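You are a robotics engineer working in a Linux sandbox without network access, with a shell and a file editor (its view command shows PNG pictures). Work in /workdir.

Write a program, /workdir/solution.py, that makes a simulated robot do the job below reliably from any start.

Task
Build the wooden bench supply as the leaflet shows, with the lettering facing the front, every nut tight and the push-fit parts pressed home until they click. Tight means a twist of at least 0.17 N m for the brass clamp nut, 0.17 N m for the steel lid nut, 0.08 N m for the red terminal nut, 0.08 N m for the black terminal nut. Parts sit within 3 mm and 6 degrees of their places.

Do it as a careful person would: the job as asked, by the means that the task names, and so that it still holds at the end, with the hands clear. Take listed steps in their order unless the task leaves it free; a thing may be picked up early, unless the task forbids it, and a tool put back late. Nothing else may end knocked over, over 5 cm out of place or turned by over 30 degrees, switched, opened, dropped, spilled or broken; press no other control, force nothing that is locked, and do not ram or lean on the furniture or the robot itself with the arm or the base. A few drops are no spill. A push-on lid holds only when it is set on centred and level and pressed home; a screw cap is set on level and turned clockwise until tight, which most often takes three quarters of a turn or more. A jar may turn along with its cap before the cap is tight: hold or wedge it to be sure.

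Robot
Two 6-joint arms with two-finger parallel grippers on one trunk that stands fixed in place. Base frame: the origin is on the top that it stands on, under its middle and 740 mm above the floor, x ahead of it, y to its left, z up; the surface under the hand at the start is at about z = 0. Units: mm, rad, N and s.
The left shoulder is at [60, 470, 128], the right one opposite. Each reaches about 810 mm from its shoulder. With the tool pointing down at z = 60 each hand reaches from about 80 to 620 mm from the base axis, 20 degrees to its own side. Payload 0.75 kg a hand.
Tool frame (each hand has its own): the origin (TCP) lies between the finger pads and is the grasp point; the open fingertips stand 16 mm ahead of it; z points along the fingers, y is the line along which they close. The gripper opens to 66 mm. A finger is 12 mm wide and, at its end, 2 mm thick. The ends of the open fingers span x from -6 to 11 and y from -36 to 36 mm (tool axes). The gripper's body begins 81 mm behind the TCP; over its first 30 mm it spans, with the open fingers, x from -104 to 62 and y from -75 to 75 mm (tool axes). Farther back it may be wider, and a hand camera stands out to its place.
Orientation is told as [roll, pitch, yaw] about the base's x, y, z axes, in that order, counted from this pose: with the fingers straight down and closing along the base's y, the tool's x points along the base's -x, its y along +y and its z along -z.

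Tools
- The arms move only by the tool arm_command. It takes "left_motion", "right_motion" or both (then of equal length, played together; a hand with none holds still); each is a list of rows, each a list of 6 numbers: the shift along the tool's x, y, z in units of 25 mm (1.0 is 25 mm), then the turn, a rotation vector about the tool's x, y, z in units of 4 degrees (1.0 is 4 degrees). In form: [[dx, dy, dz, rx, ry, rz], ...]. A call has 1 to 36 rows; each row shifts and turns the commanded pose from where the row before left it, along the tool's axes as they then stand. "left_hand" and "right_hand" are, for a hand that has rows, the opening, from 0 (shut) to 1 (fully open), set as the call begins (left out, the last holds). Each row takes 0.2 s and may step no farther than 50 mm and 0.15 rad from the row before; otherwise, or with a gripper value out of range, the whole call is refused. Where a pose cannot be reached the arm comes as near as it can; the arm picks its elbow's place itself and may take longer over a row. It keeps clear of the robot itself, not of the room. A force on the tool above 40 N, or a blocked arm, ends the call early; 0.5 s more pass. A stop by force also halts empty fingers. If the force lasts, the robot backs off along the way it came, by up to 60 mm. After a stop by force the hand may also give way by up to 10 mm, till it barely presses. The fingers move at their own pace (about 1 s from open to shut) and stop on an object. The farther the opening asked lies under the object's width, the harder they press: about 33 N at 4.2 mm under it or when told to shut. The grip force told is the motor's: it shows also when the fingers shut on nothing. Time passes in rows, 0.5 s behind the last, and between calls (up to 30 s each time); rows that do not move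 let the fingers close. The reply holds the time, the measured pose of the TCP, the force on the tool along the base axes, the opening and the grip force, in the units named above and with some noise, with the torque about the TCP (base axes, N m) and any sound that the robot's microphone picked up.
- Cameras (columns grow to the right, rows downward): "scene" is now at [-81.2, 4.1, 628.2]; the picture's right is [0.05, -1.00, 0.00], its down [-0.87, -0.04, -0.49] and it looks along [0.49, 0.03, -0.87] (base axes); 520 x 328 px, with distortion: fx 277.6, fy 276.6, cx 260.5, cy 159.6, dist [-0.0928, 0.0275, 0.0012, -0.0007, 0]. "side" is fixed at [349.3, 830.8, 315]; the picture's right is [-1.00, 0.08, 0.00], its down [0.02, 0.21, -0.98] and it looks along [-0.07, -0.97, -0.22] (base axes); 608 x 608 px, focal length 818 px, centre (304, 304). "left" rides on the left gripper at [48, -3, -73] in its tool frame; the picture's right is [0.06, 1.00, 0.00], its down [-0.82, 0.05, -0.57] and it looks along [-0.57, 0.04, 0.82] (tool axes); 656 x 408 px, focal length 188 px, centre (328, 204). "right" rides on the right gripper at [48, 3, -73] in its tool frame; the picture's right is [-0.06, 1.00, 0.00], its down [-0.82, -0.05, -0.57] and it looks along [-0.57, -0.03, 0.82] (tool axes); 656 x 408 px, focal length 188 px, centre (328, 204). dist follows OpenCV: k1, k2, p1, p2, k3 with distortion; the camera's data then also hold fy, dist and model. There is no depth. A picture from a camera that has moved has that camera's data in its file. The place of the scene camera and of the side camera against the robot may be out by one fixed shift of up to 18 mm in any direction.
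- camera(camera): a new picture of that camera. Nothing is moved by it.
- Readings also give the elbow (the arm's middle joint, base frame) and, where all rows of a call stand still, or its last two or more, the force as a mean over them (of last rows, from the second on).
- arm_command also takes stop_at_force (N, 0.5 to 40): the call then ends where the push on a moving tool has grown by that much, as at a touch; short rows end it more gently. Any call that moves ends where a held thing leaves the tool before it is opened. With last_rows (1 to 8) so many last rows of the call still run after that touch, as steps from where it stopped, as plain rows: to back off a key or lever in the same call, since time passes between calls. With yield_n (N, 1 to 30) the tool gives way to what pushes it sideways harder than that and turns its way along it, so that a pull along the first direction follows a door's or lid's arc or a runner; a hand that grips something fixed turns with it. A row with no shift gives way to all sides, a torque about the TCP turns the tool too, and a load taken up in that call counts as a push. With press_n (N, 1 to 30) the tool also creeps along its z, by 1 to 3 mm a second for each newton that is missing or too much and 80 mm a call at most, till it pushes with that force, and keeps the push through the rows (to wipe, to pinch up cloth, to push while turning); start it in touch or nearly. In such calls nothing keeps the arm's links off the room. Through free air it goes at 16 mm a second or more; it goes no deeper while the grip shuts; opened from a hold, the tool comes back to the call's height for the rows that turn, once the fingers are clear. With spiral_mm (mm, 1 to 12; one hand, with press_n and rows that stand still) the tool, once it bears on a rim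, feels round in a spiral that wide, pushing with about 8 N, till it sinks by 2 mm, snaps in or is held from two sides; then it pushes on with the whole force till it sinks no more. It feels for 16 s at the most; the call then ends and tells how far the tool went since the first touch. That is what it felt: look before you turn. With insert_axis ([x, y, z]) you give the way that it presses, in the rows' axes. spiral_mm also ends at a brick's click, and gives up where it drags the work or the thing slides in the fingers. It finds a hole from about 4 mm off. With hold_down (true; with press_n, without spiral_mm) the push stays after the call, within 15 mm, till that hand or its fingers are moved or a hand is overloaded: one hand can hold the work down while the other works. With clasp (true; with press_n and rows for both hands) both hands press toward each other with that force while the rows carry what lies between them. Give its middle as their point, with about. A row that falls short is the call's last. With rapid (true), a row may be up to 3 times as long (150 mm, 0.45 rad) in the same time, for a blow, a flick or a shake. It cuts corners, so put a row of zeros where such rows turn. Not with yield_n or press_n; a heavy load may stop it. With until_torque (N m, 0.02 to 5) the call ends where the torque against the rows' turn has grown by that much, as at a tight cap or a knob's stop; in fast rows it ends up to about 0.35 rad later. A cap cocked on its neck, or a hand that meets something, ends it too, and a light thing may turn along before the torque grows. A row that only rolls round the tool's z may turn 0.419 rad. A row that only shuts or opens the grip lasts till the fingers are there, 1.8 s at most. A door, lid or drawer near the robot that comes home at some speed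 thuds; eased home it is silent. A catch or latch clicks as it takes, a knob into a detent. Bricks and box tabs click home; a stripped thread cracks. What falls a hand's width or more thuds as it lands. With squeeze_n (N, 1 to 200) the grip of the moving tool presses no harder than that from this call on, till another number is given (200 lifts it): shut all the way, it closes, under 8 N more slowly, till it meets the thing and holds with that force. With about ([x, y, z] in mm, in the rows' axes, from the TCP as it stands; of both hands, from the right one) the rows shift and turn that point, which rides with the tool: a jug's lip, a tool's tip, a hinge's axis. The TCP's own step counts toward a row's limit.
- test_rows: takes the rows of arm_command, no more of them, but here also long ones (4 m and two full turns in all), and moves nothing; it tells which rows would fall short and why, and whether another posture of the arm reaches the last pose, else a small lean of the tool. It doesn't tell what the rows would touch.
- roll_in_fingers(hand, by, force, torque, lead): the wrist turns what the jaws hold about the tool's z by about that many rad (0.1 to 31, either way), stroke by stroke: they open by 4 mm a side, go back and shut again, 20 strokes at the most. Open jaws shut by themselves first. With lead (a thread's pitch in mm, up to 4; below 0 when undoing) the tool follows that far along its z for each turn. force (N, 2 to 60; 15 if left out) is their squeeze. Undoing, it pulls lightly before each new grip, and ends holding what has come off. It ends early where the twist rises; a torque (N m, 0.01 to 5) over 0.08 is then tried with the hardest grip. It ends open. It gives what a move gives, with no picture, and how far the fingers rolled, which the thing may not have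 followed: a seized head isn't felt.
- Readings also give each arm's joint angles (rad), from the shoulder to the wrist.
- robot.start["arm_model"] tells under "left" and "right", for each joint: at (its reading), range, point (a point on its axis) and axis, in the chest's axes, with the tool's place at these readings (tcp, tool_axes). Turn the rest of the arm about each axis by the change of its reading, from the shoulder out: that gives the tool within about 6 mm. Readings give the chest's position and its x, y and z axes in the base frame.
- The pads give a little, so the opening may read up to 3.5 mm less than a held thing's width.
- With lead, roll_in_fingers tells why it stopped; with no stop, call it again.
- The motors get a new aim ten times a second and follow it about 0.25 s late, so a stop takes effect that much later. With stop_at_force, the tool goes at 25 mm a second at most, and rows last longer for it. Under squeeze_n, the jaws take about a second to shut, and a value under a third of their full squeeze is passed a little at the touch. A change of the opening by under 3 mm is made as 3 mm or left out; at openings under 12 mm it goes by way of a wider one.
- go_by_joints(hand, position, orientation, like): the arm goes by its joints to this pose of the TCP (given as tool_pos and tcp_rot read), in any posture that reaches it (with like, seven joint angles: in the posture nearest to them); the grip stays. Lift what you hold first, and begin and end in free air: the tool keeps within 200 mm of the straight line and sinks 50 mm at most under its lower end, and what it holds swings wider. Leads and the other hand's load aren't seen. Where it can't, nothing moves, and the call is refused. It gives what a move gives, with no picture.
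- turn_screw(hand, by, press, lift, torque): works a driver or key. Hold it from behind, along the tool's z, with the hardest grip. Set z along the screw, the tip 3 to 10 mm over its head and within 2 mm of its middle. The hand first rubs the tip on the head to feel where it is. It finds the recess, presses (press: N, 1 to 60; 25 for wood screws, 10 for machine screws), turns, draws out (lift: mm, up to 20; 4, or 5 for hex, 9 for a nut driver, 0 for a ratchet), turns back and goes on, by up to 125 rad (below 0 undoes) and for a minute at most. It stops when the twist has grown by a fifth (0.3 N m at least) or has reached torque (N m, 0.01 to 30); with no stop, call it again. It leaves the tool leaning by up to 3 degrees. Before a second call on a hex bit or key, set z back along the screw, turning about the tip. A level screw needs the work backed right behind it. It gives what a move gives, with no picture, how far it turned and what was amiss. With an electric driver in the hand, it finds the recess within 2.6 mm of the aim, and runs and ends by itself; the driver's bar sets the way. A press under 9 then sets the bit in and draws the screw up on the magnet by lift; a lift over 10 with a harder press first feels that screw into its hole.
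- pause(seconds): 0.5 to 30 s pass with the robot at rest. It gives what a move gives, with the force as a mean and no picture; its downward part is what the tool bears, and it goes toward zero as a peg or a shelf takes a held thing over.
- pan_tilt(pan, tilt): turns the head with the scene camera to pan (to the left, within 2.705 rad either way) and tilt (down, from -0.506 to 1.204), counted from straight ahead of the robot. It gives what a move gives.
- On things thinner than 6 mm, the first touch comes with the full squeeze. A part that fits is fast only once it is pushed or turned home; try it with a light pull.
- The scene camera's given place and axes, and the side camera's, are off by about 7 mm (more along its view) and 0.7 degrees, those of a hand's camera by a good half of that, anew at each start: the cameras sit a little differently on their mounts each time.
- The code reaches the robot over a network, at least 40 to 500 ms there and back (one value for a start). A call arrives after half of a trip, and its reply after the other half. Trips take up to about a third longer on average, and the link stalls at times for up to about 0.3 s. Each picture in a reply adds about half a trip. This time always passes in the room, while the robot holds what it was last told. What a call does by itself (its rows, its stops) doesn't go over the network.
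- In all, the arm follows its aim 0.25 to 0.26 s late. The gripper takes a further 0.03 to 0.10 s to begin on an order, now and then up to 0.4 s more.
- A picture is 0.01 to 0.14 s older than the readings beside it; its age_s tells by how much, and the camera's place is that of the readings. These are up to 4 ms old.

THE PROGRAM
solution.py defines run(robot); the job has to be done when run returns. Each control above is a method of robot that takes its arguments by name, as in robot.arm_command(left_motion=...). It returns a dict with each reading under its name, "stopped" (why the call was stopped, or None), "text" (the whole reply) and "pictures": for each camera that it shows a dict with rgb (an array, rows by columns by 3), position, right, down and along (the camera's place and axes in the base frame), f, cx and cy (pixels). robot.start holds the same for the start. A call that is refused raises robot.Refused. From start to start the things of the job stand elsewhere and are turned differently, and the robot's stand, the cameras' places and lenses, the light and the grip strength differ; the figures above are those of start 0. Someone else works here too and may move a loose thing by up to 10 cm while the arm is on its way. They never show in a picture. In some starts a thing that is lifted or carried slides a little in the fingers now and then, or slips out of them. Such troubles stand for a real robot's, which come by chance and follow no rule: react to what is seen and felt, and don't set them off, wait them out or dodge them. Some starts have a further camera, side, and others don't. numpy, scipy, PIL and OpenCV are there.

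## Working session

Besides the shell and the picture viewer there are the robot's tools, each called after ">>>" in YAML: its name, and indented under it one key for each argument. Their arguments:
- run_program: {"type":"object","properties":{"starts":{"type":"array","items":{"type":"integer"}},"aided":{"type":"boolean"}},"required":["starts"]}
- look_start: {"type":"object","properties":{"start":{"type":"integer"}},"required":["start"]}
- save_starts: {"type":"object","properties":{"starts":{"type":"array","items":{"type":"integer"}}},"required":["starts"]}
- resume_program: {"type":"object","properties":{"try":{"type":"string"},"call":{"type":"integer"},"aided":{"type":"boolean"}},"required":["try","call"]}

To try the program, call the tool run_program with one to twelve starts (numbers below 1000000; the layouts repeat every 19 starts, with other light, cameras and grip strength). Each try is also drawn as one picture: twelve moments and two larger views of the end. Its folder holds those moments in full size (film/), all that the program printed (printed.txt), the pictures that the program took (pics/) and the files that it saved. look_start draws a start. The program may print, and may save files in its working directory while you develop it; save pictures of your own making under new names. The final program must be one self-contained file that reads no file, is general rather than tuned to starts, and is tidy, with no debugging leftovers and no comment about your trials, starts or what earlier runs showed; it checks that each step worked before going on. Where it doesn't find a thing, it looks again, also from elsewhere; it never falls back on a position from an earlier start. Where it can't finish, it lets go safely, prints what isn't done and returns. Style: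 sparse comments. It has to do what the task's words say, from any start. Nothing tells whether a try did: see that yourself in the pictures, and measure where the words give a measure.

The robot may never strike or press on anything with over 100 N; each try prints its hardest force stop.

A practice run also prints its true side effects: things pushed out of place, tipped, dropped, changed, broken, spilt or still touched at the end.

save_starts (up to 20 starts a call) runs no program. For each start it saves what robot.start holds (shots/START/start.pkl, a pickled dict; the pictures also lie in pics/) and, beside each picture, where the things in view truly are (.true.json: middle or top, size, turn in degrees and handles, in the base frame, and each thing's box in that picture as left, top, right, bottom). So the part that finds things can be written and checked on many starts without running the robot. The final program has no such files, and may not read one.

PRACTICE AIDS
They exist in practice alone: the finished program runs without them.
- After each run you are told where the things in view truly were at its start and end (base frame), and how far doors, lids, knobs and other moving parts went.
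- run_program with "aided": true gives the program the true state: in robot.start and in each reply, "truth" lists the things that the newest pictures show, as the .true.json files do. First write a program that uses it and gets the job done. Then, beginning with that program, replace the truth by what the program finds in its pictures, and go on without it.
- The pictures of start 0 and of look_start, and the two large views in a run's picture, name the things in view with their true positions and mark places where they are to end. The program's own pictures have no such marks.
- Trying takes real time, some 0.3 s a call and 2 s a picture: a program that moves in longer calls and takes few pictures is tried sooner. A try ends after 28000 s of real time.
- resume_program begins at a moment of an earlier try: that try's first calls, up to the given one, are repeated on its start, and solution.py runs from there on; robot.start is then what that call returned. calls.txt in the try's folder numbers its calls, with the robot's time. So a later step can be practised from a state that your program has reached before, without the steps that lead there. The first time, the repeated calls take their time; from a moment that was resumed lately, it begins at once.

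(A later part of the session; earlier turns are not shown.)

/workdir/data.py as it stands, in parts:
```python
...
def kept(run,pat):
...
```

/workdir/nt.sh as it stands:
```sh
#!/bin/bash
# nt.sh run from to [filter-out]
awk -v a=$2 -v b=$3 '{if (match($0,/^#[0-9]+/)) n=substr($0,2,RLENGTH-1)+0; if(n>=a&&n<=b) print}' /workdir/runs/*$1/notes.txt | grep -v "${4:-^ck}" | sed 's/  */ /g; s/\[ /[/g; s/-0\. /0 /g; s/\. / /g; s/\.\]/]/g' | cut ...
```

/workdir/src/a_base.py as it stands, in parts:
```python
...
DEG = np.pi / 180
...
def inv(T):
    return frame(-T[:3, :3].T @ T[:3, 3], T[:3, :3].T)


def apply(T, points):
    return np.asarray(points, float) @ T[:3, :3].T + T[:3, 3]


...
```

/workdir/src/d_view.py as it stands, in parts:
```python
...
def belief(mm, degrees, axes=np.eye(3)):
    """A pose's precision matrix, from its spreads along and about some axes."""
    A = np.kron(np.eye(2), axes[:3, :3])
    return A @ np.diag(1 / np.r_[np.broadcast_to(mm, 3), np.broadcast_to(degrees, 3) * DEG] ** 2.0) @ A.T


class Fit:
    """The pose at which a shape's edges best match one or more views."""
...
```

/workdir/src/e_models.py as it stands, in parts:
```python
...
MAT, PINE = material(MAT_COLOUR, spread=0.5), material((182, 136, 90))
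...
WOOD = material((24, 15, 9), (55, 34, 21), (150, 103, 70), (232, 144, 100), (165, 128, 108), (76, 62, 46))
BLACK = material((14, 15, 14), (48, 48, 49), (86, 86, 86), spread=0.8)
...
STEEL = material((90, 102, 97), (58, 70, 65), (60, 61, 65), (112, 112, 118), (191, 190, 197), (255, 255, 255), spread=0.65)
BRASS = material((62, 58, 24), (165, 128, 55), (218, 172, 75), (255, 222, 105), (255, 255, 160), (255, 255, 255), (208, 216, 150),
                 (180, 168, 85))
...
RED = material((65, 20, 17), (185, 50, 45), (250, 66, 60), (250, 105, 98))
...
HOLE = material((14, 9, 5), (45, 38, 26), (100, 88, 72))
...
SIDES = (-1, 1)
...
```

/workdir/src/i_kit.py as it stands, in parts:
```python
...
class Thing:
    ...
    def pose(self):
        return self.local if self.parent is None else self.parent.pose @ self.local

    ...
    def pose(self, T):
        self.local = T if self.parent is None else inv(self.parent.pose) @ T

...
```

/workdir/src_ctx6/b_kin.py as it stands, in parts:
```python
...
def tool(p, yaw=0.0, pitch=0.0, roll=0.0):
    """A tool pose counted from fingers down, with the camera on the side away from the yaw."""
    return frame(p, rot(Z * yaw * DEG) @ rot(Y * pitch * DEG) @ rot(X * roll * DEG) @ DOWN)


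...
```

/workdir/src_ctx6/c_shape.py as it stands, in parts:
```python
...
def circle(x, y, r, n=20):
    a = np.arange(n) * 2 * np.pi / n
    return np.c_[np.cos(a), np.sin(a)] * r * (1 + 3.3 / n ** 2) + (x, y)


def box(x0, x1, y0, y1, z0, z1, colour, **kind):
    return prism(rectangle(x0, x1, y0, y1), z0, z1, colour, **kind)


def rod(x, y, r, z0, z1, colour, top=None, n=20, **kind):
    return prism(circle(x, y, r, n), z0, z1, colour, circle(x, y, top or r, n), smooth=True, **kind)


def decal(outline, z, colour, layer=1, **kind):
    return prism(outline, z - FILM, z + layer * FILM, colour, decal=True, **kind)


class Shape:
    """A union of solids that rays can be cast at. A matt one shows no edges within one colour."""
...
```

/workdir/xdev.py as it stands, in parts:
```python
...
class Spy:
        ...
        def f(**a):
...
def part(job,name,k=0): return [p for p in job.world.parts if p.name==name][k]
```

```bash
cd /workdir && sed -n '60,100p' data.py; cat src/d_view.py
```

```text
        W=[v for v in V if v.hand==h];g=white_balance(W)
        for v in W: v.balance(g)
        G.append(g*W[0].gains)
    if os.environ.get('G'): print(st,G)
    return V,tr,C
STS=[2,3,8,10,13,16,19,23,24,25,28,30,33]
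def kept(run,pat):
    run=sorted(glob.glob('/workdir/runs/*'+run))[-1];out=[]
    for f in sorted(glob.glob(f'{run}/k/*{pat}*')):
        d=pickle.load(open(f,'rb'));d['views']=[unpack(v) for v in d['views']];W=World();d['file']=f.split('/')[-1][:-4]
        for t,T,h in zip(W.things,d['poses'],d['held']):
            t.local=None if h else T
            if h: d['part'],d['pose']=t,T
        d['W']=W;out.append(d)
    return out
def zoom(v,c,mm,items,size=380):
    u=v.project(np.array(c,float));r=mm*v.f/apply(inv(v.pose),c)[2];return overlay(v,items,roi=np.clip(np.r_[u-r,u+r],0,np.r_[v.size,v.size]).astype(int),size=size)
MN='MAT PINE FOAM CREAM WOOD BLACK WHITE STEEL BRASS COPPER RED BLUE NAVY GREEN HOLE DISPLAY'.split()
def explain(F):
    for o in F.outlines:
        uv=o.view.project(apply(F.pose,o.points));A,B=o.view.sample(uv-1.5*o.across),o.view.sample(uv+1.5*o.across);key=[tuple(sorted(c)) for c in np.where(o.known,o.colours,-1)]
        for k in sorted(set(key)):
            i=np.array([x==k for x in key]);flip=o.colours[i,0]>o.colours[i,1];a=np.where(flip[:,None],B[i],A[i]);b=np.where(flip[:,None],A[i],B[i])
            if i.sum()>8: print('  ',[MN[c] if c>=0 else '?' for c in k],i.sum(),'support %.2f'%o.support[i].mean(),np.median(a,0).round(),'%.2f'%(likeness(a,k[0]).mean()),np.median(b,0).round(),'%.2f'%likeness(b,k[1]).mean())
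# ---------------------------------------------------------------- pictures and pose fitting

class View:
    """A picture with its pinhole camera; pose takes camera axes to the world."""

    def __init__(self, picture, gains=(1, 1, 1)):
        rgb = np.ascontiguousarray(picture['rgb'])
        self.f, self.centre = float(picture['f']), np.array([picture['cx'], picture['cy']], float) - 0.5
        if np.any(picture.get('dist', 0)):
            K = np.array([[self.f, 0, self.centre[0]], [0, picture.get('fy', self.f), self.centre[1]], [0, 0, 1]])
            square = K.copy()
            square[1, 1] = self.f
            rgb = cv2.undistort(rgb, K, np.array(picture['dist'], float), None, square)
        self.rgb = rgb
        self.balance(gains)
        u, _, vt = np.linalg.svd(np.c_[picture['right'], picture['down'], picture['along']])
        self.pose = frame(picture['position'], u @ vt)
        self.size = np.array(rgb.shape[1::-1])
        self.blind = np.zeros(rgb.shape[:2], np.uint8)

    def balance(self, gains):
        """Scales the channels, but leaves white what is burnt out."""
        levels = np.arange(256)
        curves = [np.clip(np.maximum(levels * gain, 255 - 4 * (255 - levels)), 0, 255) for gain in gains]
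        self.rgb = cv2.LUT(self.rgb, np.dstack(curves).round().astype(np.uint8))

    def pixels(self, points):
        """Pixels of points given in camera axes."""
        return points[..., :2] / np.maximum(points[..., 2:], 1e-3) * self.f + self.centre

    def project(self, points):
        return self.pixels(apply(inv(self.pose), points))

    def rays(self, uv):
        uv = np.asarray(uv, float)
        return np.concatenate([(uv - self.centre) / self.f, np.ones_like(uv[..., :1])], -1)

    def sample(self, uv):
        grid = np.float32(uv).reshape(len(uv), -1, 2)
        out = cv2.remap(self.rgb, grid, None, cv2.INTER_LINEAR, borderMode=cv2.BORDER_REPLICATE)
        return np.float32(out).reshape(*uv.shape[:-1], 3)

    def hide(self, things):
        coarse = np.mgrid[2:self.size[1]:4, 2:self.size[0]:4][::-1]
        hit = cast_all(self, things, coarse.reshape(2, -1).T)[3].reshape(coarse.shape[1:]) >= 0
        hit = cv2.dilate(hit.astype(np.uint8), np.ones((3, 3)))
        self.blind = cv2.resize(hit, self.blind.shape[::-1], interpolation=cv2.INTER_NEAREST)

    def sees(self, uv):
        inside = np.all((uv > 1) & (uv < self.size - 2), -1)
        ij = np.clip(np.rint(uv), 0, self.size - 1).astype(int)
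        return inside & (self.blind[ij[..., 1], ij[..., 0]] == 0)


@functools.lru_cache(None)
def colour_table():
    """For each material and colour, 0..1: how near the colour is to the material's range of looks."""
    seen = (np.mgrid[:64, :64, :64].reshape(3, -1).T * 4 + 1.5).astype(np.float32)
    table = []
    for looks, spread in LOOKS:
        least = np.inf
        for a, b in zip(looks, looks[1:]):
            off = seen - a - np.clip((seen - a) @ (b - a) / ((b - a) @ (b - a)), 0, 1)[:, None] * (b - a)
            least = np.minimum(least, off.var(1) * 3 + 0.6 * off.mean(1) ** 2)
        table.append(1 / (1 + (least / (spread * (9 + 0.065 * norm(seen, axis=1))) ** 2) ** 2))
    return np.float32(table)


def likeness(seen, material):
    return colour_table()[material, (seen / 4).astype(int) @ (64 * 64, 64, 1)]


def cast_all(view, things, uv):
    """Depth, colour, normal and index of the nearest of some (shape, pose) at each pixel."""
    n = len(uv)
    depth, colour, normal, which = np.full(n, np.inf), np.full(n, -1), np.zeros((n, 3)), np.full(n, -1)
    rays = view.rays(uv)
    for k, (shape, T) in enumerate(things):
        C = inv(T) @ view.pose
        d, face = shape.cast(C[:3, 3], rays @ C[:3, :3].T)
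        hit = d < depth
        depth[hit], which[hit] = d[hit], k
        colour[hit], normal[hit] = shape.colour[face[hit]], shape.normal[face[hit]] @ T[:3, :3].T
    return depth, colour, normal, which


class Outline:
    """Points along those edges of a shape that a view should show, with the colours beside them."""

    def __init__(self, view, shape, T, others=(), spacing=2.5):
        self.view, self.strict = view, 0.8 * shape.matt
        C = inv(view.pose) @ T
        facing = (shape.normal @ inv(C)[:3, 3] > shape.offset)[shape.faces]
        ends = apply(C, shape.ends)
        edge = np.flatnonzero(np.where(shape.smooth, facing.sum(1) == 1, facing.any(1)) & (ends[..., 2].max(1) > 15))
        length = norm(ends[edge, 1] - ends[edge, 0], axis=1) * view.f / np.maximum(ends[edge, :, 2].mean(1), 50)
        reach = np.cumsum(length)
        at = np.arange(spacing / 2, reach[-1] if len(reach) else 0, spacing)
        k = np.searchsorted(reach, at)
        self.edge, self.part = edge[k], (1 - (reach[k] - at) / length[k])[:, None]
        self.points = self.on(shape)
        q = apply(C, self.points)
        uv = view.pixels(q)
        tangent = view.pixels(q + 1e-3 * (ends[self.edge, 1] - ends[self.edge, 0])) - uv
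        self.across = tangent[:, ::-1] * (1, -1) / (norm(tangent, axis=1)[:, None] + 1e-12)
        keep = view.sees(uv) & (q[:, 2] > 15)
        self.select(keep)
        uv, z = uv[keep], q[keep, 2]
        sides = cast_all(view, [(shape, T), *others], np.r_[uv - 0.06 * self.across, uv + 0.06 * self.across])
        depth, colour, normal, which = (v.reshape(2, len(uv), *v.shape[1:]) for v in sides)
        flush = (normal[0] * normal[1]).sum(1) > 0.8
        same = colour[0] == colour[1]
        joined = depth.max(0) < z + 1.0
        self.colours, self.known = colour.T, np.isfinite(depth).T
        self.weight = shape.edge_weight[self.edge] * np.where(same & self.known.all(1), 0.6, 1.0)
        hidden = same & self.known.all(1) if shape.matt else flush & same & joined
        self.select((depth.min(0) > z - 0.8) & (which == 0).any(0) & ~hidden)

    def on(self, shape):
        return shape.ends[self.edge, 0] * (1 - self.part) + shape.ends[self.edge, 1] * self.part

    def select(self, keep):
        for name, value in list(vars(self).items()):
            if isinstance(value, np.ndarray):
                setattr(self, name, value[keep])

    def scan(self, T, span):
        """How much each place across each edge, within span pixels, looks like that edge."""
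        view = self.view
        self.uv = view.project(apply(T, self.points))
        s = np.arange(-2 * span - 4, 2 * span + 5) / 2
        line = self.uv[:, None] + s[:, None] * self.across[:, None]
        along = (self.across[:, ::-1] * (1, -1))[:, None]
        seen = (view.sample(line - along) + view.sample(line) + view.sample(line + along)) / 3
        step = norm(seen[:, 4:-2] - seen[:, 2:-4], axis=2)
        before, after = seen[:, :-6], seen[:, 6:]
        fits = 1.0
        for k, (own, other) in enumerate(((before, after), (after, before))):
            colour, known = self.colours[:, k, None], self.known[:, k, None]
            fits = fits * np.where(known, 0.15 + 0.85 * likeness(own, colour), 1.0)
            crossed = known & (self.colours[:, :1] != self.colours[:, 1:])
            fits = fits * np.where(crossed, 1 - 0.4 * np.clip(likeness(other, colour) - likeness(own, colour), 0, 1), 1)
            fits = fits * np.where(crossed, 1 - self.strict * likeness(other, colour), 1)
        a, b, c = step[:, :-2], step[:, 1:-1], step[:, 2:]
        peak = (b >= a) & (b > c) & view.sees(line[:, 4:-4])
        self.offsets = s[4:-4] + 0.25 * (a - c) / np.minimum(a - 2 * b + c, -1e-6) * peak
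        b = b / (seen[:, 4:-4].mean(2) + 25)
        self.match = peak * fits[:, 1:-1] * b ** 2 / (b ** 2 + 0.09 ** 2) * (0.6 + 0.4 * b / ((b * peak).max(1)[:, None] + 1e-6))

    def pull(self, T, sigma):
        """Each point's distance to its likeliest edge, a weight, and the distance's change with the pose."""
        view = self.view
        world = apply(T, self.points)
        q = apply(inv(view.pose), world)
        moved = ((view.pixels(q) - self.uv) * self.across).sum(1)
        off = self.offsets - moved[:, None]
        vote = self.match * np.exp(-0.5 * (off / sigma) ** 2)
        total = vote.sum(1)
        slope = np.c_[self.across, -(self.across * q[:, :2]).sum(1) / q[:, 2]] * (view.f / q[:, 2:])
        slope = slope @ view.pose[:3, :3].T
        self.support = vote.max(1)
        return (vote * off).sum(1) / (total + 1e-9), self.weight * total / (total + 0.15), \
            np.c_[slope, np.cross(world - T[:3, 3], slope)]


def belief(mm, degrees, axes=np.eye(3)):
    """A pose's precision matrix, from its spreads along and about some axes."""
    A = np.kron(np.eye(2), axes[:3, :3])
    return A @ np.diag(1 / np.r_[np.broadcast_to(mm, 3), np.broadcast_to(degrees, 3) * DEG] ** 2.0) @ A.T


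class Fit:
    """The pose at which a shape's edges best match one or more views."""

    def __init__(self, shape, views, guess, prior, others=(), spans=(6, 3, 2), anchor=None, spacing=2.5):
        anchor = guess if anchor is None else anchor
        T, self.precision, self.score, self.count = guess, prior, 0.0, 0
        for span in spans:
            outlines = [Outline(v, shape, T, others, spacing) for v in views]
            self.outlines = outlines = [o for o in outlines if len(o.points) > 3]
            if not outlines:
                break
            for o in outlines:
                o.scan(T, span)
            for sigma in np.geomspace(0.5 * span, max(0.2 * span, 0.5), 6):
                off, weight, J = (np.concatenate(v) for v in zip(*(o.pull(T, sigma) for o in outlines)))
                weight = weight / (1.0 + 0.3 * sigma ** 2)
                self.precision = J.T @ (J * weight[:, None]) + prior
                T = nudge(T, np.linalg.solve(self.precision, J.T @ (off * weight) + prior @ gap6(T, anchor)))
        for o in self.outlines:
            o.pull(T, 0.7)
            self.count += o.weight.sum()
            self.score += o.support @ o.weight
        self.score /= max(self.count, 10)
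        self.pose = T
```

```bash
cd /workdir && cat > t.py <<'E'
from data import *
ims=[]
for run,pat in(('032_start47','0524'),('032_start47','0572'),('032_start47','0705'),('032_start47','0302')):
    d=kept(run,pat)[0];W=d['W']
    for v in d['views']:
        im=np.ascontiguousarray(v.rgb[::-1,::-1,::-1]);ims.append(im)
cv2.imwrite('v/a.png',np.vstack([np.hstack(ims[k:k+2]) for k in range(0,6,2)]))
E
python3 t.py
```

```text
(no output)
```

View /workdir/v/a.png

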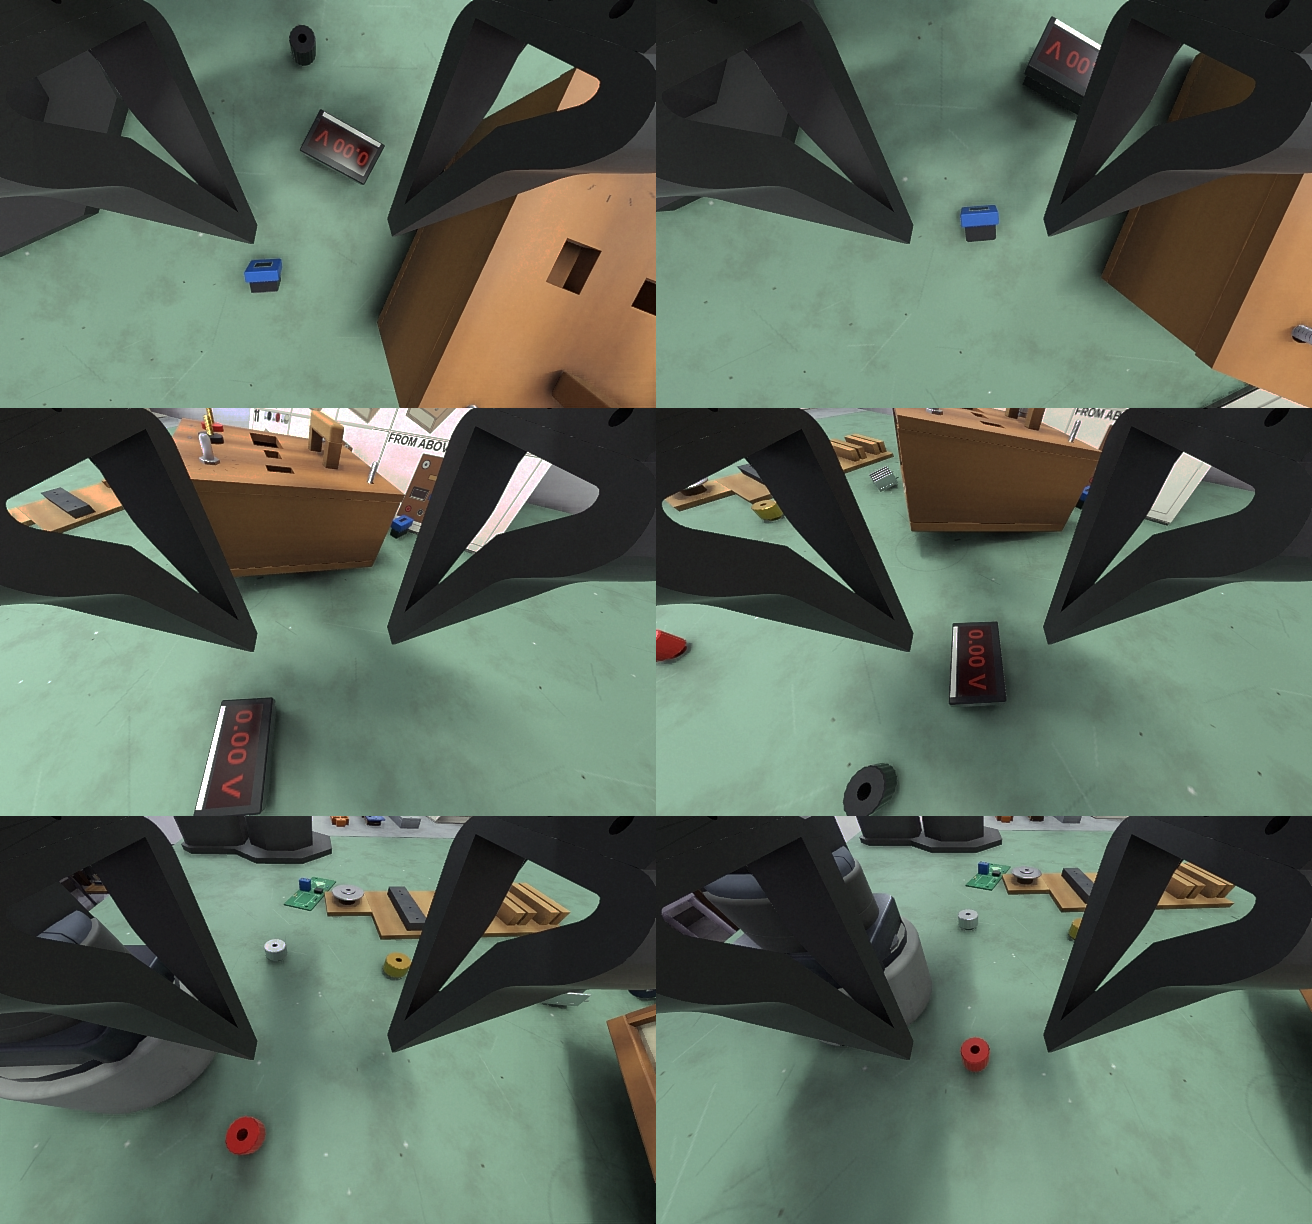

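```bash
cd /workdir && ./nt.sh 032_start39 146 208 "^ck\|track" | head -48; echo; ./nt.sh 032_start41 168 319 "^ck\|track\|measure" | head -75
```

```text
#150 measure back panel True 0.66 [-0.9 -0.9 -0.9 -0.1 0.9 0 ]
#164 hold 0.82 [0 -0.1 0.6 -0.4 0 -0.2] 1.8
#164 fetch back panel left True lean 1 [0.6 -0.1 1.2 -0.4 0.5 -0.2]
#166 hold 0.69 [-0.4 0 0.2 0 0.3 0 ] 1.8
#168 hold 0.70 [-0.4 0 0.1 0 0.5 0 ] 1.8
#168 present done
#175 close_in(6) [0 1.2 62.1 0.3 -0.2 -0.1]
#176 dip 7.1 2 [-2.2 0.7 56 ] [-3 5 3] 
#177 dip 0.5 2.5 2.5 [-2.5 -1.4 53.7] [-1 2 0] 
#178 hold 0.71 [0 0 0.1 0 2 0 ] 1.8
 seen [-2.1 -1.4 54.1 -0.2 2.8 -0.1]
 ! case moved [-1 2 0] by call 180
#180 dip 6.0 5 1.2 [-4 -2.2 40.1] [-1 0 5] 
#184 dip 6.0 5 1.2 [5 0.8 23.9] [-2 0 11] 
#185 dip 6.0 8 2 [5.9 1 23.7] [1 -2 16] 
#186 dip 6.0 11 2 [6.7 1 23.5] [-3 5 16] 
#186 lower done
#191 inspect 0.39 [0.1 0 6.6 0.1 -0.3 0.4]
#204 dip 8.0 5 0 [309.9 13.2 96.3] [-4 -7 12] 
#206 press done
#208 inspect 0.17 [-1 4.5 8.8 5.1 -1.2 -0.6]
#208 TROUBLE the back panel is not on its seat

 ! case moved [-1 -3 1] by call 182
#205 hold 0.57 [-0.5 0 0.4 -0.2 2.1 -0.1] 2.0
#205 fetch back panel left True lean 8 [-1.4 0 -0.3 -0.2 1.9 -0.1]
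#208 hold 0.47 [-0.1 0 0.2 0.1 -0.5 0.1] 2.0
#210 hold 0.56 [-0.4 0 0.1 0 0.3 0 ] 2.0
#210 present done
#219 close_in(8) [-1.7 -0.2 64.3 -0.2 0.8 0.1]
#220 dip 9.0 2 [-0.1 -0.5 58.5] [-6 8 2] 
#221 dip 0.5 2.5 2.5 [0.2 -1.4 56.5] [-2 0 4] 
#222 dip 2.0 5 0 [0.4 -1.2 54.8] [-6 7 5] 
#223 hold 0.53 [-0.6 0 0.1 0 1.1 -0.1] 2.0
 seen [1.1 -0.7 53.9 0.5 1.3 0.1]
#225 dip 6.0 5 1.2 [1.3 -0.9 46.3] [-6 8 4] 
#227 dip 6.0 5 1.2 [1.7 -0.6 36.3] [-3 4 5] 
#229 dip 6.0 5 1.2 [1.5 -1.2 30.4] [-6 7 6] 
#231 dip 6.0 5 1.2 [1.8 -0.9 21.8] [-1 1 10] 
#233 dip 6.0 5 1.2 [1.8 -1.5 13.1] [-2 3 9] 
 ! case moved [2 1 -1] by call 235
#235 dip 6.0 5 1.2 [2 -1.3 0.6] [-2 3 6] 
#235 lower done
#240 inspect 0.51 [-0.3 0 1.6 0.1 -0.3 0.1]
== #240 back panel true 1 0 1 yaw -180 tilt 1 129s
 ! case moved [-2 0 1] by call 253
#275 hold 0.56 [-1.3 0 -1.3 -0.1 3.3 -0.2] 2.0
#275 fetch front panel left True lean 2 [-1.9 0 -1 -0.1 3.3 -0.2]
#277 hold 0.57 [-0.4 0 -0.5 0 -0.1 0.1] 2.0
#279 hold 0.65 [-0.4 0 -0.1 0 0.5 0 ] 2.0
#279 present done
#284 close_in(4) [-1.1 0.2 63.7 0.2 -0.2 -0.2]
#285 dip 8.7 2 [1.8 -0.3 57 ] [0 1 5] 
#286 dip 0.5 2.5 2.5 [2.1 -2.1 52.1] [-2 3 1] 
#287 hold 0.52 [1 0 -1.5 -0.1 1 0.5] 2.0
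 seen [0.9 -1.8 53.3 -0.2 1.7 -0.6]
#292 dip 6.0 5 1.2 [5.1 -0.6 34 ] [-3 1 14] 
#293 dip 6.0 8 2 [5.8 1.2 28.5] [1 -3 16] 
#295 dip 6.0 5 1.2 [6.4 1 28.3] [-2 2 16] 
#296 dip 6.0 8 2 [6.8 0.9 27.8] [1 -1 24] 
#297 dip 6.0 11 2 [7 0.8 27.4] [-1 2 25] 
#297 lower done
#302 inspect 0.33 [-1.2 -1.2 31.5 -1.1 2.2 -1.3]
 ! case moved [0 -4 3] by call 308
#315 dip 8.0 5 0 [261.8 71.2 141.1] [-4 8 14] 
#317 press done
#319 inspect 0.29 [-2.6 3.2 -0.4 1.5 0 -1.1]
#319 TROUBLE the front panel is not on its seat
```

```bash
cd /workdir && ./nt.sh 032_start47 297 512 "^ck\|hold\|dip -5\|dip 2.0\|dip 0.5" | head -70
```

```text
#302 measure lid nut True 0.66 [-2 -1.1 3.7 0.1 0 0 ]
#313 fetch lid nut right True lean 0 [-1.7 0.2 -0.4 0.2 1.5 0 ]
#315 track case 0.52 n497 [0.6 -2.2 2 0.1 0.7 0.5]
#317 track lid 0.50 n799 [0.4 0 -0.4 0.2 0.1 0.1]
#317 present done
#324 close_in(6) [0.5 -0.2 19.9 -0.6 -0.1 -0.1]
#325 dip 6.1 2 [1.3 0.7 14.5] [-3 -7 3] 
 ! case moved [0 -2 0] by call 326
#327 track lid 0.58 n367 [0.7 -0.5 0.3 0.3 -0.1 -0.7]
 seen [0.7 -0.1 8.9 0.5 -0.3 0.2]
#330 track lid 0.56 n423 [-0.2 -0.3 0.1 0 0 0 ]
#330 nut at 3.6 [[81.0, 96.0], [0.0, 15.0]]
#336 roll 2.80 lag 0.002 tw 0.06 [1.2 -1.2 2.4] [1 1 9] 20.1 
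#339 track lid 0.56 n415 [0.2 -0.2 -0.5 -0.2 -0.1 0.2]
#339 nut at 3.2 [[80.0, 95.0], [0.0, 15.0]]
#345 roll 2.80 lag 0.004 tw 0.06 [1.4 -0.3 1.2] [0 -1 8] 20.1 
#348 track lid 0.56 n405 [0 0.1 0.1 0 0 0 ]
#348 nut at 1.8 [[80.0, 95.0], [0.0, 15.0]]
#354 roll 2.79 lag 0.010 tw 0.11 [1.2 -1 1.6] [0 0 9] 20.1 
#357 track lid 0.54 n418 [0.1 0.1 0.1 -0.1 -0.1 0 ]
#357 nut at 1.2 [[79.0, 94.0], [0.0, 15.0]]
#363 roll -0.81 lag 0.007 tw 0.08 [-0.6 -0.3 0.8] [-2 -3 7] 20.1 
#364 roll 0.19 lag 0.007 tw 0.05 [-0.1 0.8 0.6] [-1 -2 8] 20.1 
#365 roll 1.18 lag 0.003 tw 0.10 [1 0.8 0.6] [-2 -1 8] 20.1 
#366 roll 2.18 lag 0.006 tw 0.06 [1.8 -0.2 0.4] [-2 -1 7] 20.1 
#367 roll 2.79 lag 0.010 tw 0.10 [1.7 -1.2 0.2] [-2 -3 6] 20.1 
#370 track lid 0.54 n417 [0.3 0.2 0 0.1 0.1 0 ]
#370 nut at 0.4 [[78.0, 93.0], [0.0, 15.0]]
#375 roll -2.70 lag 0.008 tw 0.01 [0.8 0 0.2] [-2 -5 6] 20.5 
#376 roll -1.72 lag 0.014 tw 0.06 [0.9 -0.5 -0.1] [-3 -4 6] 20.5 
#377 roll -0.73 lag 0.012 tw 0.09 [0.6 -0.5 -0.4] [0 1 9] 20.1 
#378 roll -0.27 lag 0.000 tw -0.11 [0.3 -0.3 -0.5] [0 -1 1] 20.1 stopped in row 9 (right hand): the torque grew by the a
 ! case moved [1 7 0] by call 380
 ! case moved [120 -92 -46] by call 381
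#383 ! stopped in row 4 (right hand): the force on the tool passed its limit at 41 N (the readings are from after the st
 ! case moved [3 2 3] by call 384
#384 ! stopped in row 12 (right hand): the force on the tool passed its limit at 41 N (the readings are from after the s
 ! case moved [3 2 0] by call 385
#385 ! stopped in row 14 (right hand): the force on the tool passed its limit at 42 N (the readings are from after the s
 ! case moved [2 1 0] by call 386
#386 ! stopped in row 15 (right hand): the force on the tool passed its limit at 44 N (the readings are from after the s
 ! case moved [6 -3 -1] by call 387
#387 ! stopped in row 4 (right hand): the force on the tool passed its limit at 58 N (the readings are from after the st
 ! case moved [-1 -6 -1] by call 388
#388 ! stopped in row 4 (right hand): the force on the tool passed its limit at 48 N (the readings are from after the st
#389 ! stopped in row 4 (right hand): the force on the tool passed its limit at 49 N (the readings are from after the st
#389 close_in(6) [-151.6 162.8 0.7 -7.1 10 173.3]
#390 dip 5.0 2 [-152.5 162.2 0.6] [-3 -3 10] 
 ! case moved [-8 4 -2] by call 393
#393 put_down done
 ! case moved [-2 1 0] by call 394
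 ! case moved [-3 -7 -1] by call 398
#399 measure lid nut False 0.20 [0 0 0 0 0 0]
#399 fetch lid nut right False lean 1 
 ! case moved [0 -2 -2] by call 401
#410 find done
#415 measure lid nut False 0.24 [0 0 0 0 0 0]
#415 fetch lid nut right False lean 0 
#426 find done
#431 measure lid nut True 0.39 [0.3 1.3 -0.2 2.4 -1.6 0 ]
#440 fetch lid nut right True lean 1 [0.9 0 0.6 0 0.3 0 ]
#454 find_case done
#454 TROUBLE the case was not seen where it had been
#469 find_case done
#469 TROUBLE the case was not seen where it had been
#477 close_in(4) [289.9 -42.4 -79.1 -0.9 0.5 -93.8]
#478 dip 5.0 2 [289.8 -42.2 -79.1] [0 -4 7] 
#481 put_down done
#486 measure lid nut True 0.60 [-0.1 -0.2 2.1 0 0 -0.1]
#494 fetch lid nut right True lean 1 [-0.5 0.1 -1.1 0.2 1.3 0 ]
```

```bash
cd /workdir && cat > t.py <<'E'
from data import *
np.set_printoptions(precision=1,suppress=True)
for st in(39,41,47):
    for d in kept(f'032_start{st}','hold_*panel'):
        p=d['part'];T=d['views'][0].tool@d['local'];t=[t for t in d['truth'] if p.name in t['name']][0];B=d['views'][0].tool@d['before']
        print(st,d['file'][:14],'slope before %.1f after %.1f'%(B[2,0]/DEG,T[2,0]/DEG),'lean %.1f'%(T[2,1]/DEG),'true tilt',t['tilt'],'h',np.diff(t['foot_top_z']),'dc',inv(T)[:3,:3]@(t['centre']-apply(T,p.shape.middle)))
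E
python3 t.py
```

```text
39 0164_hold_back slope before -0.0 after 0.0 lean 0.8 true tilt 0 h [61.] dc [-8.5 -5.3  0.4]
39 0166_hold_back slope before -0.5 after -0.8 lean 0.6 true tilt 1 h [61.] dc [-8.  -2.3  0.2]
39 0168_hold_back slope before 0.2 after -0.3 lean 0.7 true tilt 0 h [61.] dc [-7.7 -1.8  0.5]
39 0178_hold_back slope before -0.6 after -2.6 lean 0.2 true tilt 3 h [67.] dc [-9.9 -2.9  0.3]
39 0241_hold_back slope before 2.6 after 3.6 lean 5.2 true tilt 32 h [124.] dc [-3.4 -1.8 24.4]
39 0243_hold_back slope before 1.3 after 1.4 lean 1.5 true tilt 68 h [151.] dc [-2.7 -0.3 20.7]
39 0245_hold_back slope before 0.4 after 0.7 lean 1.0 true tilt 69 h [151.] dc [-1.4 -0.6 20.7]
39 0256_hold_back slope before -0.4 after -0.3 lean -0.1 true tilt 70 h [150.] dc [-1.9 -0.3 20.5]
39 0350_hold_fron slope before -0.0 after -1.0 lean -0.0 true tilt 1 h [61.] dc [-8.3 -5.4 -1.2]
39 0352_hold_fron slope before -0.3 after -1.7 lean 1.6 true tilt 1 h [61.] dc [-5.6 -1.5 -0.5]
39 0354_hold_fron slope before 0.3 after -0.6 lean 0.9 true tilt 2 h [66.] dc [-6.  -1.9 -0.8]
39 0361_hold_fron slope before -0.3 after -0.8 lean 0.4 true tilt 2 h [65.] dc [-5.7 -2.  -1.2]
41 0205_hold_back slope before -0.3 after -2.4 lean 0.3 true tilt 1 h [61.] dc [-5.5 -2.8  0.9]
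41 0208_hold_back slope before 0.3 after 0.8 lean -0.4 true tilt 3 h [66.] dc [0.7 1.6 0.3]
41 0210_hold_back slope before -0.2 after -0.5 lean -0.0 true tilt 2 h [63.] dc [0.6 1.8 0.6]
41 0223_hold_back slope before -0.4 after -1.5 lean 0.6 true tilt 2 h [63.] dc [-0.4  1.6 -0.1]
41 0275_hold_fron slope before -0.3 after -3.6 lean 2.0 true tilt 2 h [60.] dc [-7.8 -2.9  0.8]
41 0277_hold_fron slope before -0.8 after -0.7 lean 0.6 true tilt 2 h [65.] dc [-6.3 -0.6 -1.5]
41 0279_hold_fron slope before -0.5 after -1.0 lean 0.7 true tilt 3 h [66.] dc [-7.  -1.4 -1.8]
41 0287_hold_fron slope before -1.0 after -2.0 lean 0.0 true tilt 7 h [76.] dc [-10.1  -1.5  -3.1]
41 0363_hold_fron slope before -10.2 after -29.5 lean -3.3 true tilt 30 h [121.] dc [-1.3 -0.5  1.3]
41 0365_hold_fron slope before 0.0 after -3.4 lean 0.6 true tilt 38 h [133.] dc [-19.   -0.5   0. ]
41 0380_hold_fron slope before -9.6 after -28.2 lean -2.5 true tilt 45 h [140.] dc [-11.4  -0.7  -0.5]
47 0151_hold_back slope before -0.6 after -0.0 lean -1.3 true tilt 2 h [60.] dc [-2.3 -5.2  0.4]
47 0153_hold_back slope before -2.0 after -1.8 lean 0.3 true tilt 2 h [65.] dc [-2.4 -5.7  1.1]
47 0155_hold_back slope before 0.8 after 0.9 lean -0.5 true tilt 1 h [60.] dc [-2.5 -5.9  1. ]
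47 0165_hold_back slope before -0.4 after -0.5 lean -0.1 true tilt 1 h [62.] dc [-2.4 -5.8  1.1]
47 0195_hold_fron slope before -0.4 after -1.0 lean -0.3 true tilt 1 h [61.] dc [-1.5 -5.9 -0.1]
47 0197_hold_fron slope before -0.1 after 1.6 lean 1.2 true tilt 1 h [61.] dc [-2.  -5.9 -0.5]
47 0199_hold_fron slope before -0.4 after -2.5 lean 0.6 true tilt 2 h [64.] dc [-1.9 -5.7 -0.9]
47 0209_hold_fron slope before -0.7 after -0.6 lean 0.4 true tilt 0 h [60.] dc [-1.6 -5.6 -1.5]
```

```bash
cd /workdir && cp -r src src_ctx7 && sed -n 1,80p src/b_kin.py; cat ed.py; cat plan_all.py | head -40; cat pall.sh
```

```text
# ---------------------------------------------------------------- arm geometry

SIDE = {'left': -1, 'right': 1}
UPPER, CRANK, FORE, HAND = 305.94, 0.1974, 300.0, 199.8
JOINT_LOW = np.array([-3.05, -1.81, 0.035, -3.05, -1.83, -3.05])
JOINT_HIGH = np.array([3.05, 1.22, 3.10, 3.05, 2.199, 3.05])
STRETCHED = 0.6
ELBOW_OUT = {'left': 150.0, 'right': 25.0}


def shoulder(hand):
    return np.array([60.0, -470.0 * SIDE[hand], 128.0])


def links(hand, q):
    """The frames behind each of the six joints; the last one is the tool's."""
    s = SIDE[hand]
    waist = frame(shoulder(hand), rot(Z * s * q[0]))
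    upper = waist @ frame(R=rot(Y * q[1]))
    elbow = upper @ frame(UPPER * np.array([np.sin(CRANK), 0, np.cos(CRANK)]), rot(Y * q[2]))
    fore = elbow @ frame(Z * FORE, rot(Z * s * q[3]))
    wrist = fore @ frame(R=rot(Y * q[4]))
    return waist, upper, elbow, fore, wrist, wrist @ frame(Z * HAND, rot(Z * s * q[5]))


def forward(hand, q):
    return links(hand, q)[-1]


def joints(hand, T):
    """Joint angles of the elbow-up posture for a tool pose, or None beyond the arm's length."""
    s = SIDE[hand]
    w = T[:3, 3] - HAND * T[:3, 2] - shoulder(hand)
    d = norm(w)
    if not 60 < d < UPPER + FORE - 0.5:
        return None
    turn = np.arctan2(w[1], w[0])
    upper = np.arctan2(np.hypot(w[0], w[1]), w[2]) - np.arccos((UPPER ** 2 + d ** 2 - FORE ** 2) / (2 * UPPER * d))
    fore = upper + np.arccos((d ** 2 - UPPER ** 2 - FORE ** 2) / (2 * UPPER * FORE))
    W = (rot(Z * turn) @ rot(Y * fore)).T @ T[:3, :3]
    return np.array([s * turn, upper - CRANK, fore - upper + CRANK, s * np.arctan2(W[1, 2], W[0, 2]),
                     np.arccos(np.clip(W[2, 2], -1, 1)), s * np.arctan2(W[2, 1], -W[2, 0])])


def elbow_room(hand, q):
    """How much farther the elbow may swing out, toward a wall beside the table."""
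    return ELBOW_OUT[hand] + UPPER * np.sin(q[1] + CRANK) * np.sin(q[0])


def slack(hand, T):
    """How far a tool pose is from the arm's limits, in rad; below 0 it is out of reach."""
    q = joints(hand, T)
    if q is None:
        return -1.0
    return min((q - JOINT_LOW).min(), (JOINT_HIGH - q).min(), q[2] - STRETCHED, q[4] - 0.25, 1.7 - abs(q[3]),
               elbow_room(hand, q) / 100)


def jacobian(hand, q):
    """How each joint shifts and turns the tool."""
    frames = links(hand, q)
    axes = np.array([T[:3, k] for T, k in zip(frames, (2, 1, 1, 2, 1, 2))])
    axes[[0, 3, 5]] *= SIDE[hand]
    return np.c_[np.cross(axes, frames[-1][:3, 3] - np.array([T[:3, 3] for T in frames])), axes].T


def tool(p, yaw=0.0, pitch=0.0, roll=0.0):
    """A tool pose counted from fingers down, with the camera on the side away from the yaw."""
    return frame(p, rot(Z * yaw * DEG) @ rot(Y * pitch * DEG) @ rot(X * roll * DEG) @ DOWN)


def within_reach(hand, T):
    """Leans the tool outward or inward about its point until the arm can hold it there."""
    out = unit(np.cross(T[:3, 3] - shoulder(hand), Z))
    for degrees in sorted(range(-58, 60, 2), key=abs):
        leaned = frame(T[:3, 3], rot(out * degrees * DEG) @ T[:3, :3])
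        q = joints(hand, leaned)
        if q is not None and q[2] > STRETCHED and q[4] < JOINT_HIGH[4] - 0.03 and elbow_room(hand, q) > 0:
            return leaned
    return T
def sub(path, old, new, count=1):
    path='/workdir/src/'+[f for f in __import__('os').listdir('/workdir/src') if f.startswith(path)][0]
    s=open(path).read(); assert old in s,(path,old); open(path,'w').write(s.replace(old,new,count))
def between(path, a, b, new):
    path='/workdir/src/'+[f for f in __import__('os').listdir('/workdir/src') if f.startswith(path)][0]
    s=open(path).read(); i=s.index(a); j=len(s) if b is None else s.index(b,i+1); open(path,'w').write(s[:i]+new+s[j:])
from data import *
import sys,types
exec(open('xdev.py').read())
class A:
    def __init__(s,h): s.hand=h
def world(st):
    W=World();tr={}
    for f in sorted(glob.glob(f'shots/{st}/pics/*.true.json')):
        for t in json.load(open(f))['things']: tr[(t['name'],tuple(t['centre']))]=t
    tr=list(tr.values());W.case.pose=tpose([t for t in tr if 'case' in t['name']][0]);from_truth(types.SimpleNamespace(world=W),tr);return W
if __name__=='__main__':
  for st in map(int,sys.argv[1:]):
    W=world(st);ELBOW_OUT['right']=25 if W.case.pose[1,3]>10 else 75 if W.case.pose[1,3]>-40 else 125;P=Planner(W,[A(h) for h in SIDE]);out=[];t0=time.time()
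    m=P.case_move();out.append('strain %.0f'%P.strain(W.case.pose))
    if m: out.append('-> %.0f %s'%(P.strain(m[2]),g6(W.case.pose,m[2])[[0,1,5]].round()));W.case.pose=m[2]
    for p in W.parts:
        if p.local is None: 
            if 'nut' not in p.name or 'lid' in p.name: out.append(p.name+':?')
        else:
            s=''
            for k in range(4):
                c,b=P.direct(p)
                if b: s+='%s%.0f'%(b[0].hand[0],c);break
                if p.low:
                    c,b=P.handover(p)
                    if b: s+='H%s%.0f'%(b[0].hand[0],c);break
                c,b=P.closer(p) if p.rests else (0,None)
                if not b: s+='FAIL';break
                s+='%s%s%.0f'%('U' if tilt_of(b[2][:3,2])<30 else 'S',b[0].hand[0],c);p.pose=b[2]
            out.append(p.name[:4]+':'+s)
        p.attach(p.host,p.seat);p.done=True
    print(st,' '.join(out),'%.0fs'%(time.time()-t0),flush=True)
cd /workdir; export OMP_NUM_THREADS=1 OPENBLAS_NUM_THREADS=1; (python3 plan_all.py 0 1 2 3 4 5 6 7 8 9 > v/d1.txt 2>&1 & python3 plan_all.py 10 11 12 13 14 15 16 17 18 > v/d2.txt 2>&1; wait); cat v/d1.txt v/d2.txt
```

```bash
cd /workdir && cat src/j_zfind.py; cat > t.py <<'E'
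from data import *
np.set_printoptions(precision=2,suppress=True)
D=[d for st in(39,41,47) for d in kept(f'032_start{st}','measure_lid.')]
print(len(D))
def variant(handle=27,post=3.8,stud=13.5,knob=13.5,th=6):
    s,x=[],-75
    for x0, x1, half in ((-58.1, -13.2, 13.1), (-2.1, 18.15, 6.1), (37.2, 50.5, 9.5)):
        s += [box(x, x0, -85, 85, -th, 0, WOOD), box(x0, x1, -85, -12 - half, -th, 0, WOOD), box(x0, x1, half - 12, 85, -th, 0, WOOD)]
        x = x1
    s += [box(x, 75, -85, 85, -th, 0, WOOD), box(-29.5, 29.5, 28.75, 40.25, handle-10, handle, PINE)]
    for k in SIDES:
        s += [decal(circle(54 * k, 62, 2.7, 12), 0, HOLE), box(20.4 * k, 29.5 * k, 29.5, 39.5, 0, handle-10, PINE)]
    for x, colour in ((-48, RED), (-8, BLACK)):
        s += [rod(x, -58, 8.7, 0, post, colour), rod(x, -58, 2.3, 0, stud, BRASS, n=12)]
    return Shape(s + [rod(44, -58, 5, 0, 2, STEEL, n=12), rod(44, -58, 2.5, 2, knob, STEEL, n=12)])
def sc(**k):
    S=variant(**k);F=[Fit(S,d['views'],d['W'].part('lid').pose,belief(3,1),spans=(3,2),spacing=1.5) for d in D];return np.mean([f.score for f in F]).round(4),np.mean([f.pose[2,3] for f in F]).round(1)
for n,vals in dict(handle=(26,27,28,29),th=(4,5,6,7),post=(3,3.8,4.6),stud=(12.5,13.5,14.5,16),knob=(12.5,13.5,14.5,16)).items(): print(n,[(v,*map(float,sc(**{n:v}))) for v in vals])
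E
python3 t.py
```

```text
# ---------------------------------------------------------------- finding things

FOUND = 0.3


def best(options):
    return max(options, key=lambda option: option[0])


def prefer(likely, other, share):
    """The likelier of two (score, pose), unless it scores less than a share of the other."""
    return likely if likely[0] > share * other[0] else other


class Finder:
    """Finds things in calibrated views, given what the world already knows."""

    def __init__(self, world, views, area=AREA):
        self.world, self.views, self.area = world, views, area
        self.mosaics, self.masked = {}, views

    def mask(self, *without):
        """Leaves the known things out of the search, but for those on which others may lie."""
        self.mosaics, self.masked = {}, [copy.copy(view) for view in self.views]
        for view in self.masked:
            view.hide([(fingers(view.gap), view.tool), *self.world.placed(*without)])

    def mosaic(self, level):
        if level not in self.mosaics:
            self.mosaics[level] = Mosaic(self.masked, level, self.area)
        return self.mosaics[level]

    def judge(self, thing, guess, mm=6.0, tilt=3.0):
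        """Fits a thing near a guessed pose; returns a score and the pose."""
        middle = apply(guess, thing.shape.middle)
        views = nearest_views(self.views, middle, 0.7 * thing.shape.radius, 4)
        if not views:
            return 0.0, guess
        others = self.world.near(middle, thing.shape.radius + 60, thing)
        prior = belief((mm, mm, 2), (tilt, tilt, 0.1 if thing.looks_round(guess) else 10))
        span = int(np.clip(1.1 * mm * views[0].f / norm(views[0].pose[:3, 3] - middle), 6, 10))
        fit = Fit(thing.shape, views, guess, prior, others, (span, span // 2, 2), spacing=max(1.5, thing.shape.radius / 30))
        inside, around = colour_match(views, thing.shape, fit.pose, others)
        return (fit.score + inside) / 2 * around, fit.pose

    def settle(self, thing, T, turns=(0,), steps=(0 * Z,)):
        """The best fit among poses like T that are turned and shifted, lying on the table or on what is there."""
        middle = apply(T, thing.shape.middle)
        guesses = [shift(*middle + step) @ spin(Z, turn) @ shift(*-middle) @ T for turn in turns for step in steps]
        return best(self.judge(thing, raised(guess, z)) for guess in guesses for z in {0.0, self.world.support(thing, guess)})

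    def polish(self, thing, score, T):
        """Looks for a better fit close to a rough one."""
        if not thing.rests or tilt_of(thing.nearest_rest(T)[2, :3], T[2, :3]) > 40:
            return best([(score, T), *(self.judge(thing, shift(*d) @ T) for d in 3 * np.array([X, -X, Y, -Y]))])
        if not thing.looks_round(T):
            turns = (12, -12, 90, -90) if thing.shape.radius < 35 else (4, -4)
            score, T = best([(score, T), self.settle(thing, thing.nearest_rest(T), turns)])
            score, T = prefer((score, T), self.settle(thing, thing.nearest_rest(T), (180,)), 0.95)
        score, T = best([(score, T), self.settle(thing, thing.nearest_rest(T), (0,), 3 * np.array([X, -X, Y, -Y]))])
        return prefer(self.judge(thing, thing.nearest_rest(T), 3.0, 0.2), (score, T), 0.9)

    def candidates(self, thing, rests, floor=0):
        """Some (score, pose) at which a thing may lie."""
        found = []
        if thing.racked is not None and self.world.rack.local is not None:
            score, T = self.judge(thing, self.world.rack.pose @ thing.racked)
            found.append((1.3 * score, T))
        for rest in rests:
            yaws = (0,) if thing.looks_round(rest) else range(0, 360, 6 if thing.shape.radius > 45 else 15)
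            level = floor + min(round(apply(rest, thing.shape.middle)[2] / 6) * 6, 12)
            spots = self.mosaic(level).search(thing.shape, rest, yaws, 9 if len(yaws) == 1 else 4)
            fits = [self.settle(thing, T, (0, 180)[:len(yaws)]) for score, T in spots if score > 0.3 * spots[0][0]]
            found += [(score * (1 if rest is rests[0] else 0.85), T) for score, T in fits]
        return found

    def assign(self, options):
        """Gives each thing the best of its (score, thing, pose) that no likelier one claims."""
        taken = []
        for score, thing, T in sorted(options, key=lambda o: -o[0]):
            middle = apply(T, thing.shape.middle)
            if score > 0.6 * FOUND and thing not in taken and all(norm((middle - t.middle)[:2]) > 16 for t in taken):
                score, T = self.polish(thing, score, T)
                if score > FOUND:
                    thing.attach(None, T)
                    taken.append(thing)

    def find_all(self):
        """Finds whatever is still missing in the way it usually lies, the large things first."""
        world = self.world
        for things in ([world.rack], *([p for p in world.parts if p.shape.radius > r] for r in (100, 50, 28, 0))):
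            things = [t for t in things if t.local is None]
            if things:
                self.mask(world.rack)
                self.assign([(score, t, T) for t in things for score, T in self.candidates(t, t.rests[:1])])

    def find(self, part):
        """Finds a part that may lie in any way, on the table or on the work."""
        self.mask(self.world.rack)
        found = self.candidates(part, part.rests)
        if part.last_seen is not None:
            found += [self.judge(part, part.last_seen)]
            found += [self.judge(part, raised(part.seated, z)) for z in np.arange(0, part.entry + 1, 4)]
        if max((score for score, _ in found), default=0) < 1.5 * FOUND:
            self.mosaics, self.masked = {}, self.views
            found += self.candidates(part, part.rests, 76 if self.world.part('lid').done else 18)
        self.assign([(score, part, T) for score, T in found])
3
handle [(26, 0.5674, 5.5), (27, 0.5923, 5.4), (28, 0.5955, 5.4), (29, 0.5789, 5.3)]
th [(4, 0.6096, 5.4), (5, 0.6087, 5.4), (6, 0.5923, 5.4), (7, 0.5753, 5.4)]
post [(3, 0.5874, 5.5), (3.8, 0.5923, 5.4), (4.6, 0.5887, 5.4)]
stud [(12.5, 0.5908, 5.4), (13.5, 0.5923, 5.4), (14.5, 0.5911, 5.4), (16, 0.5893, 5.4)]
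knob [(12.5, 0.5914, 5.5), (13.5, 0.5923, 5.4), (14.5, 0.5902, 5.4), (16, 0.5872, 5.4)]
```

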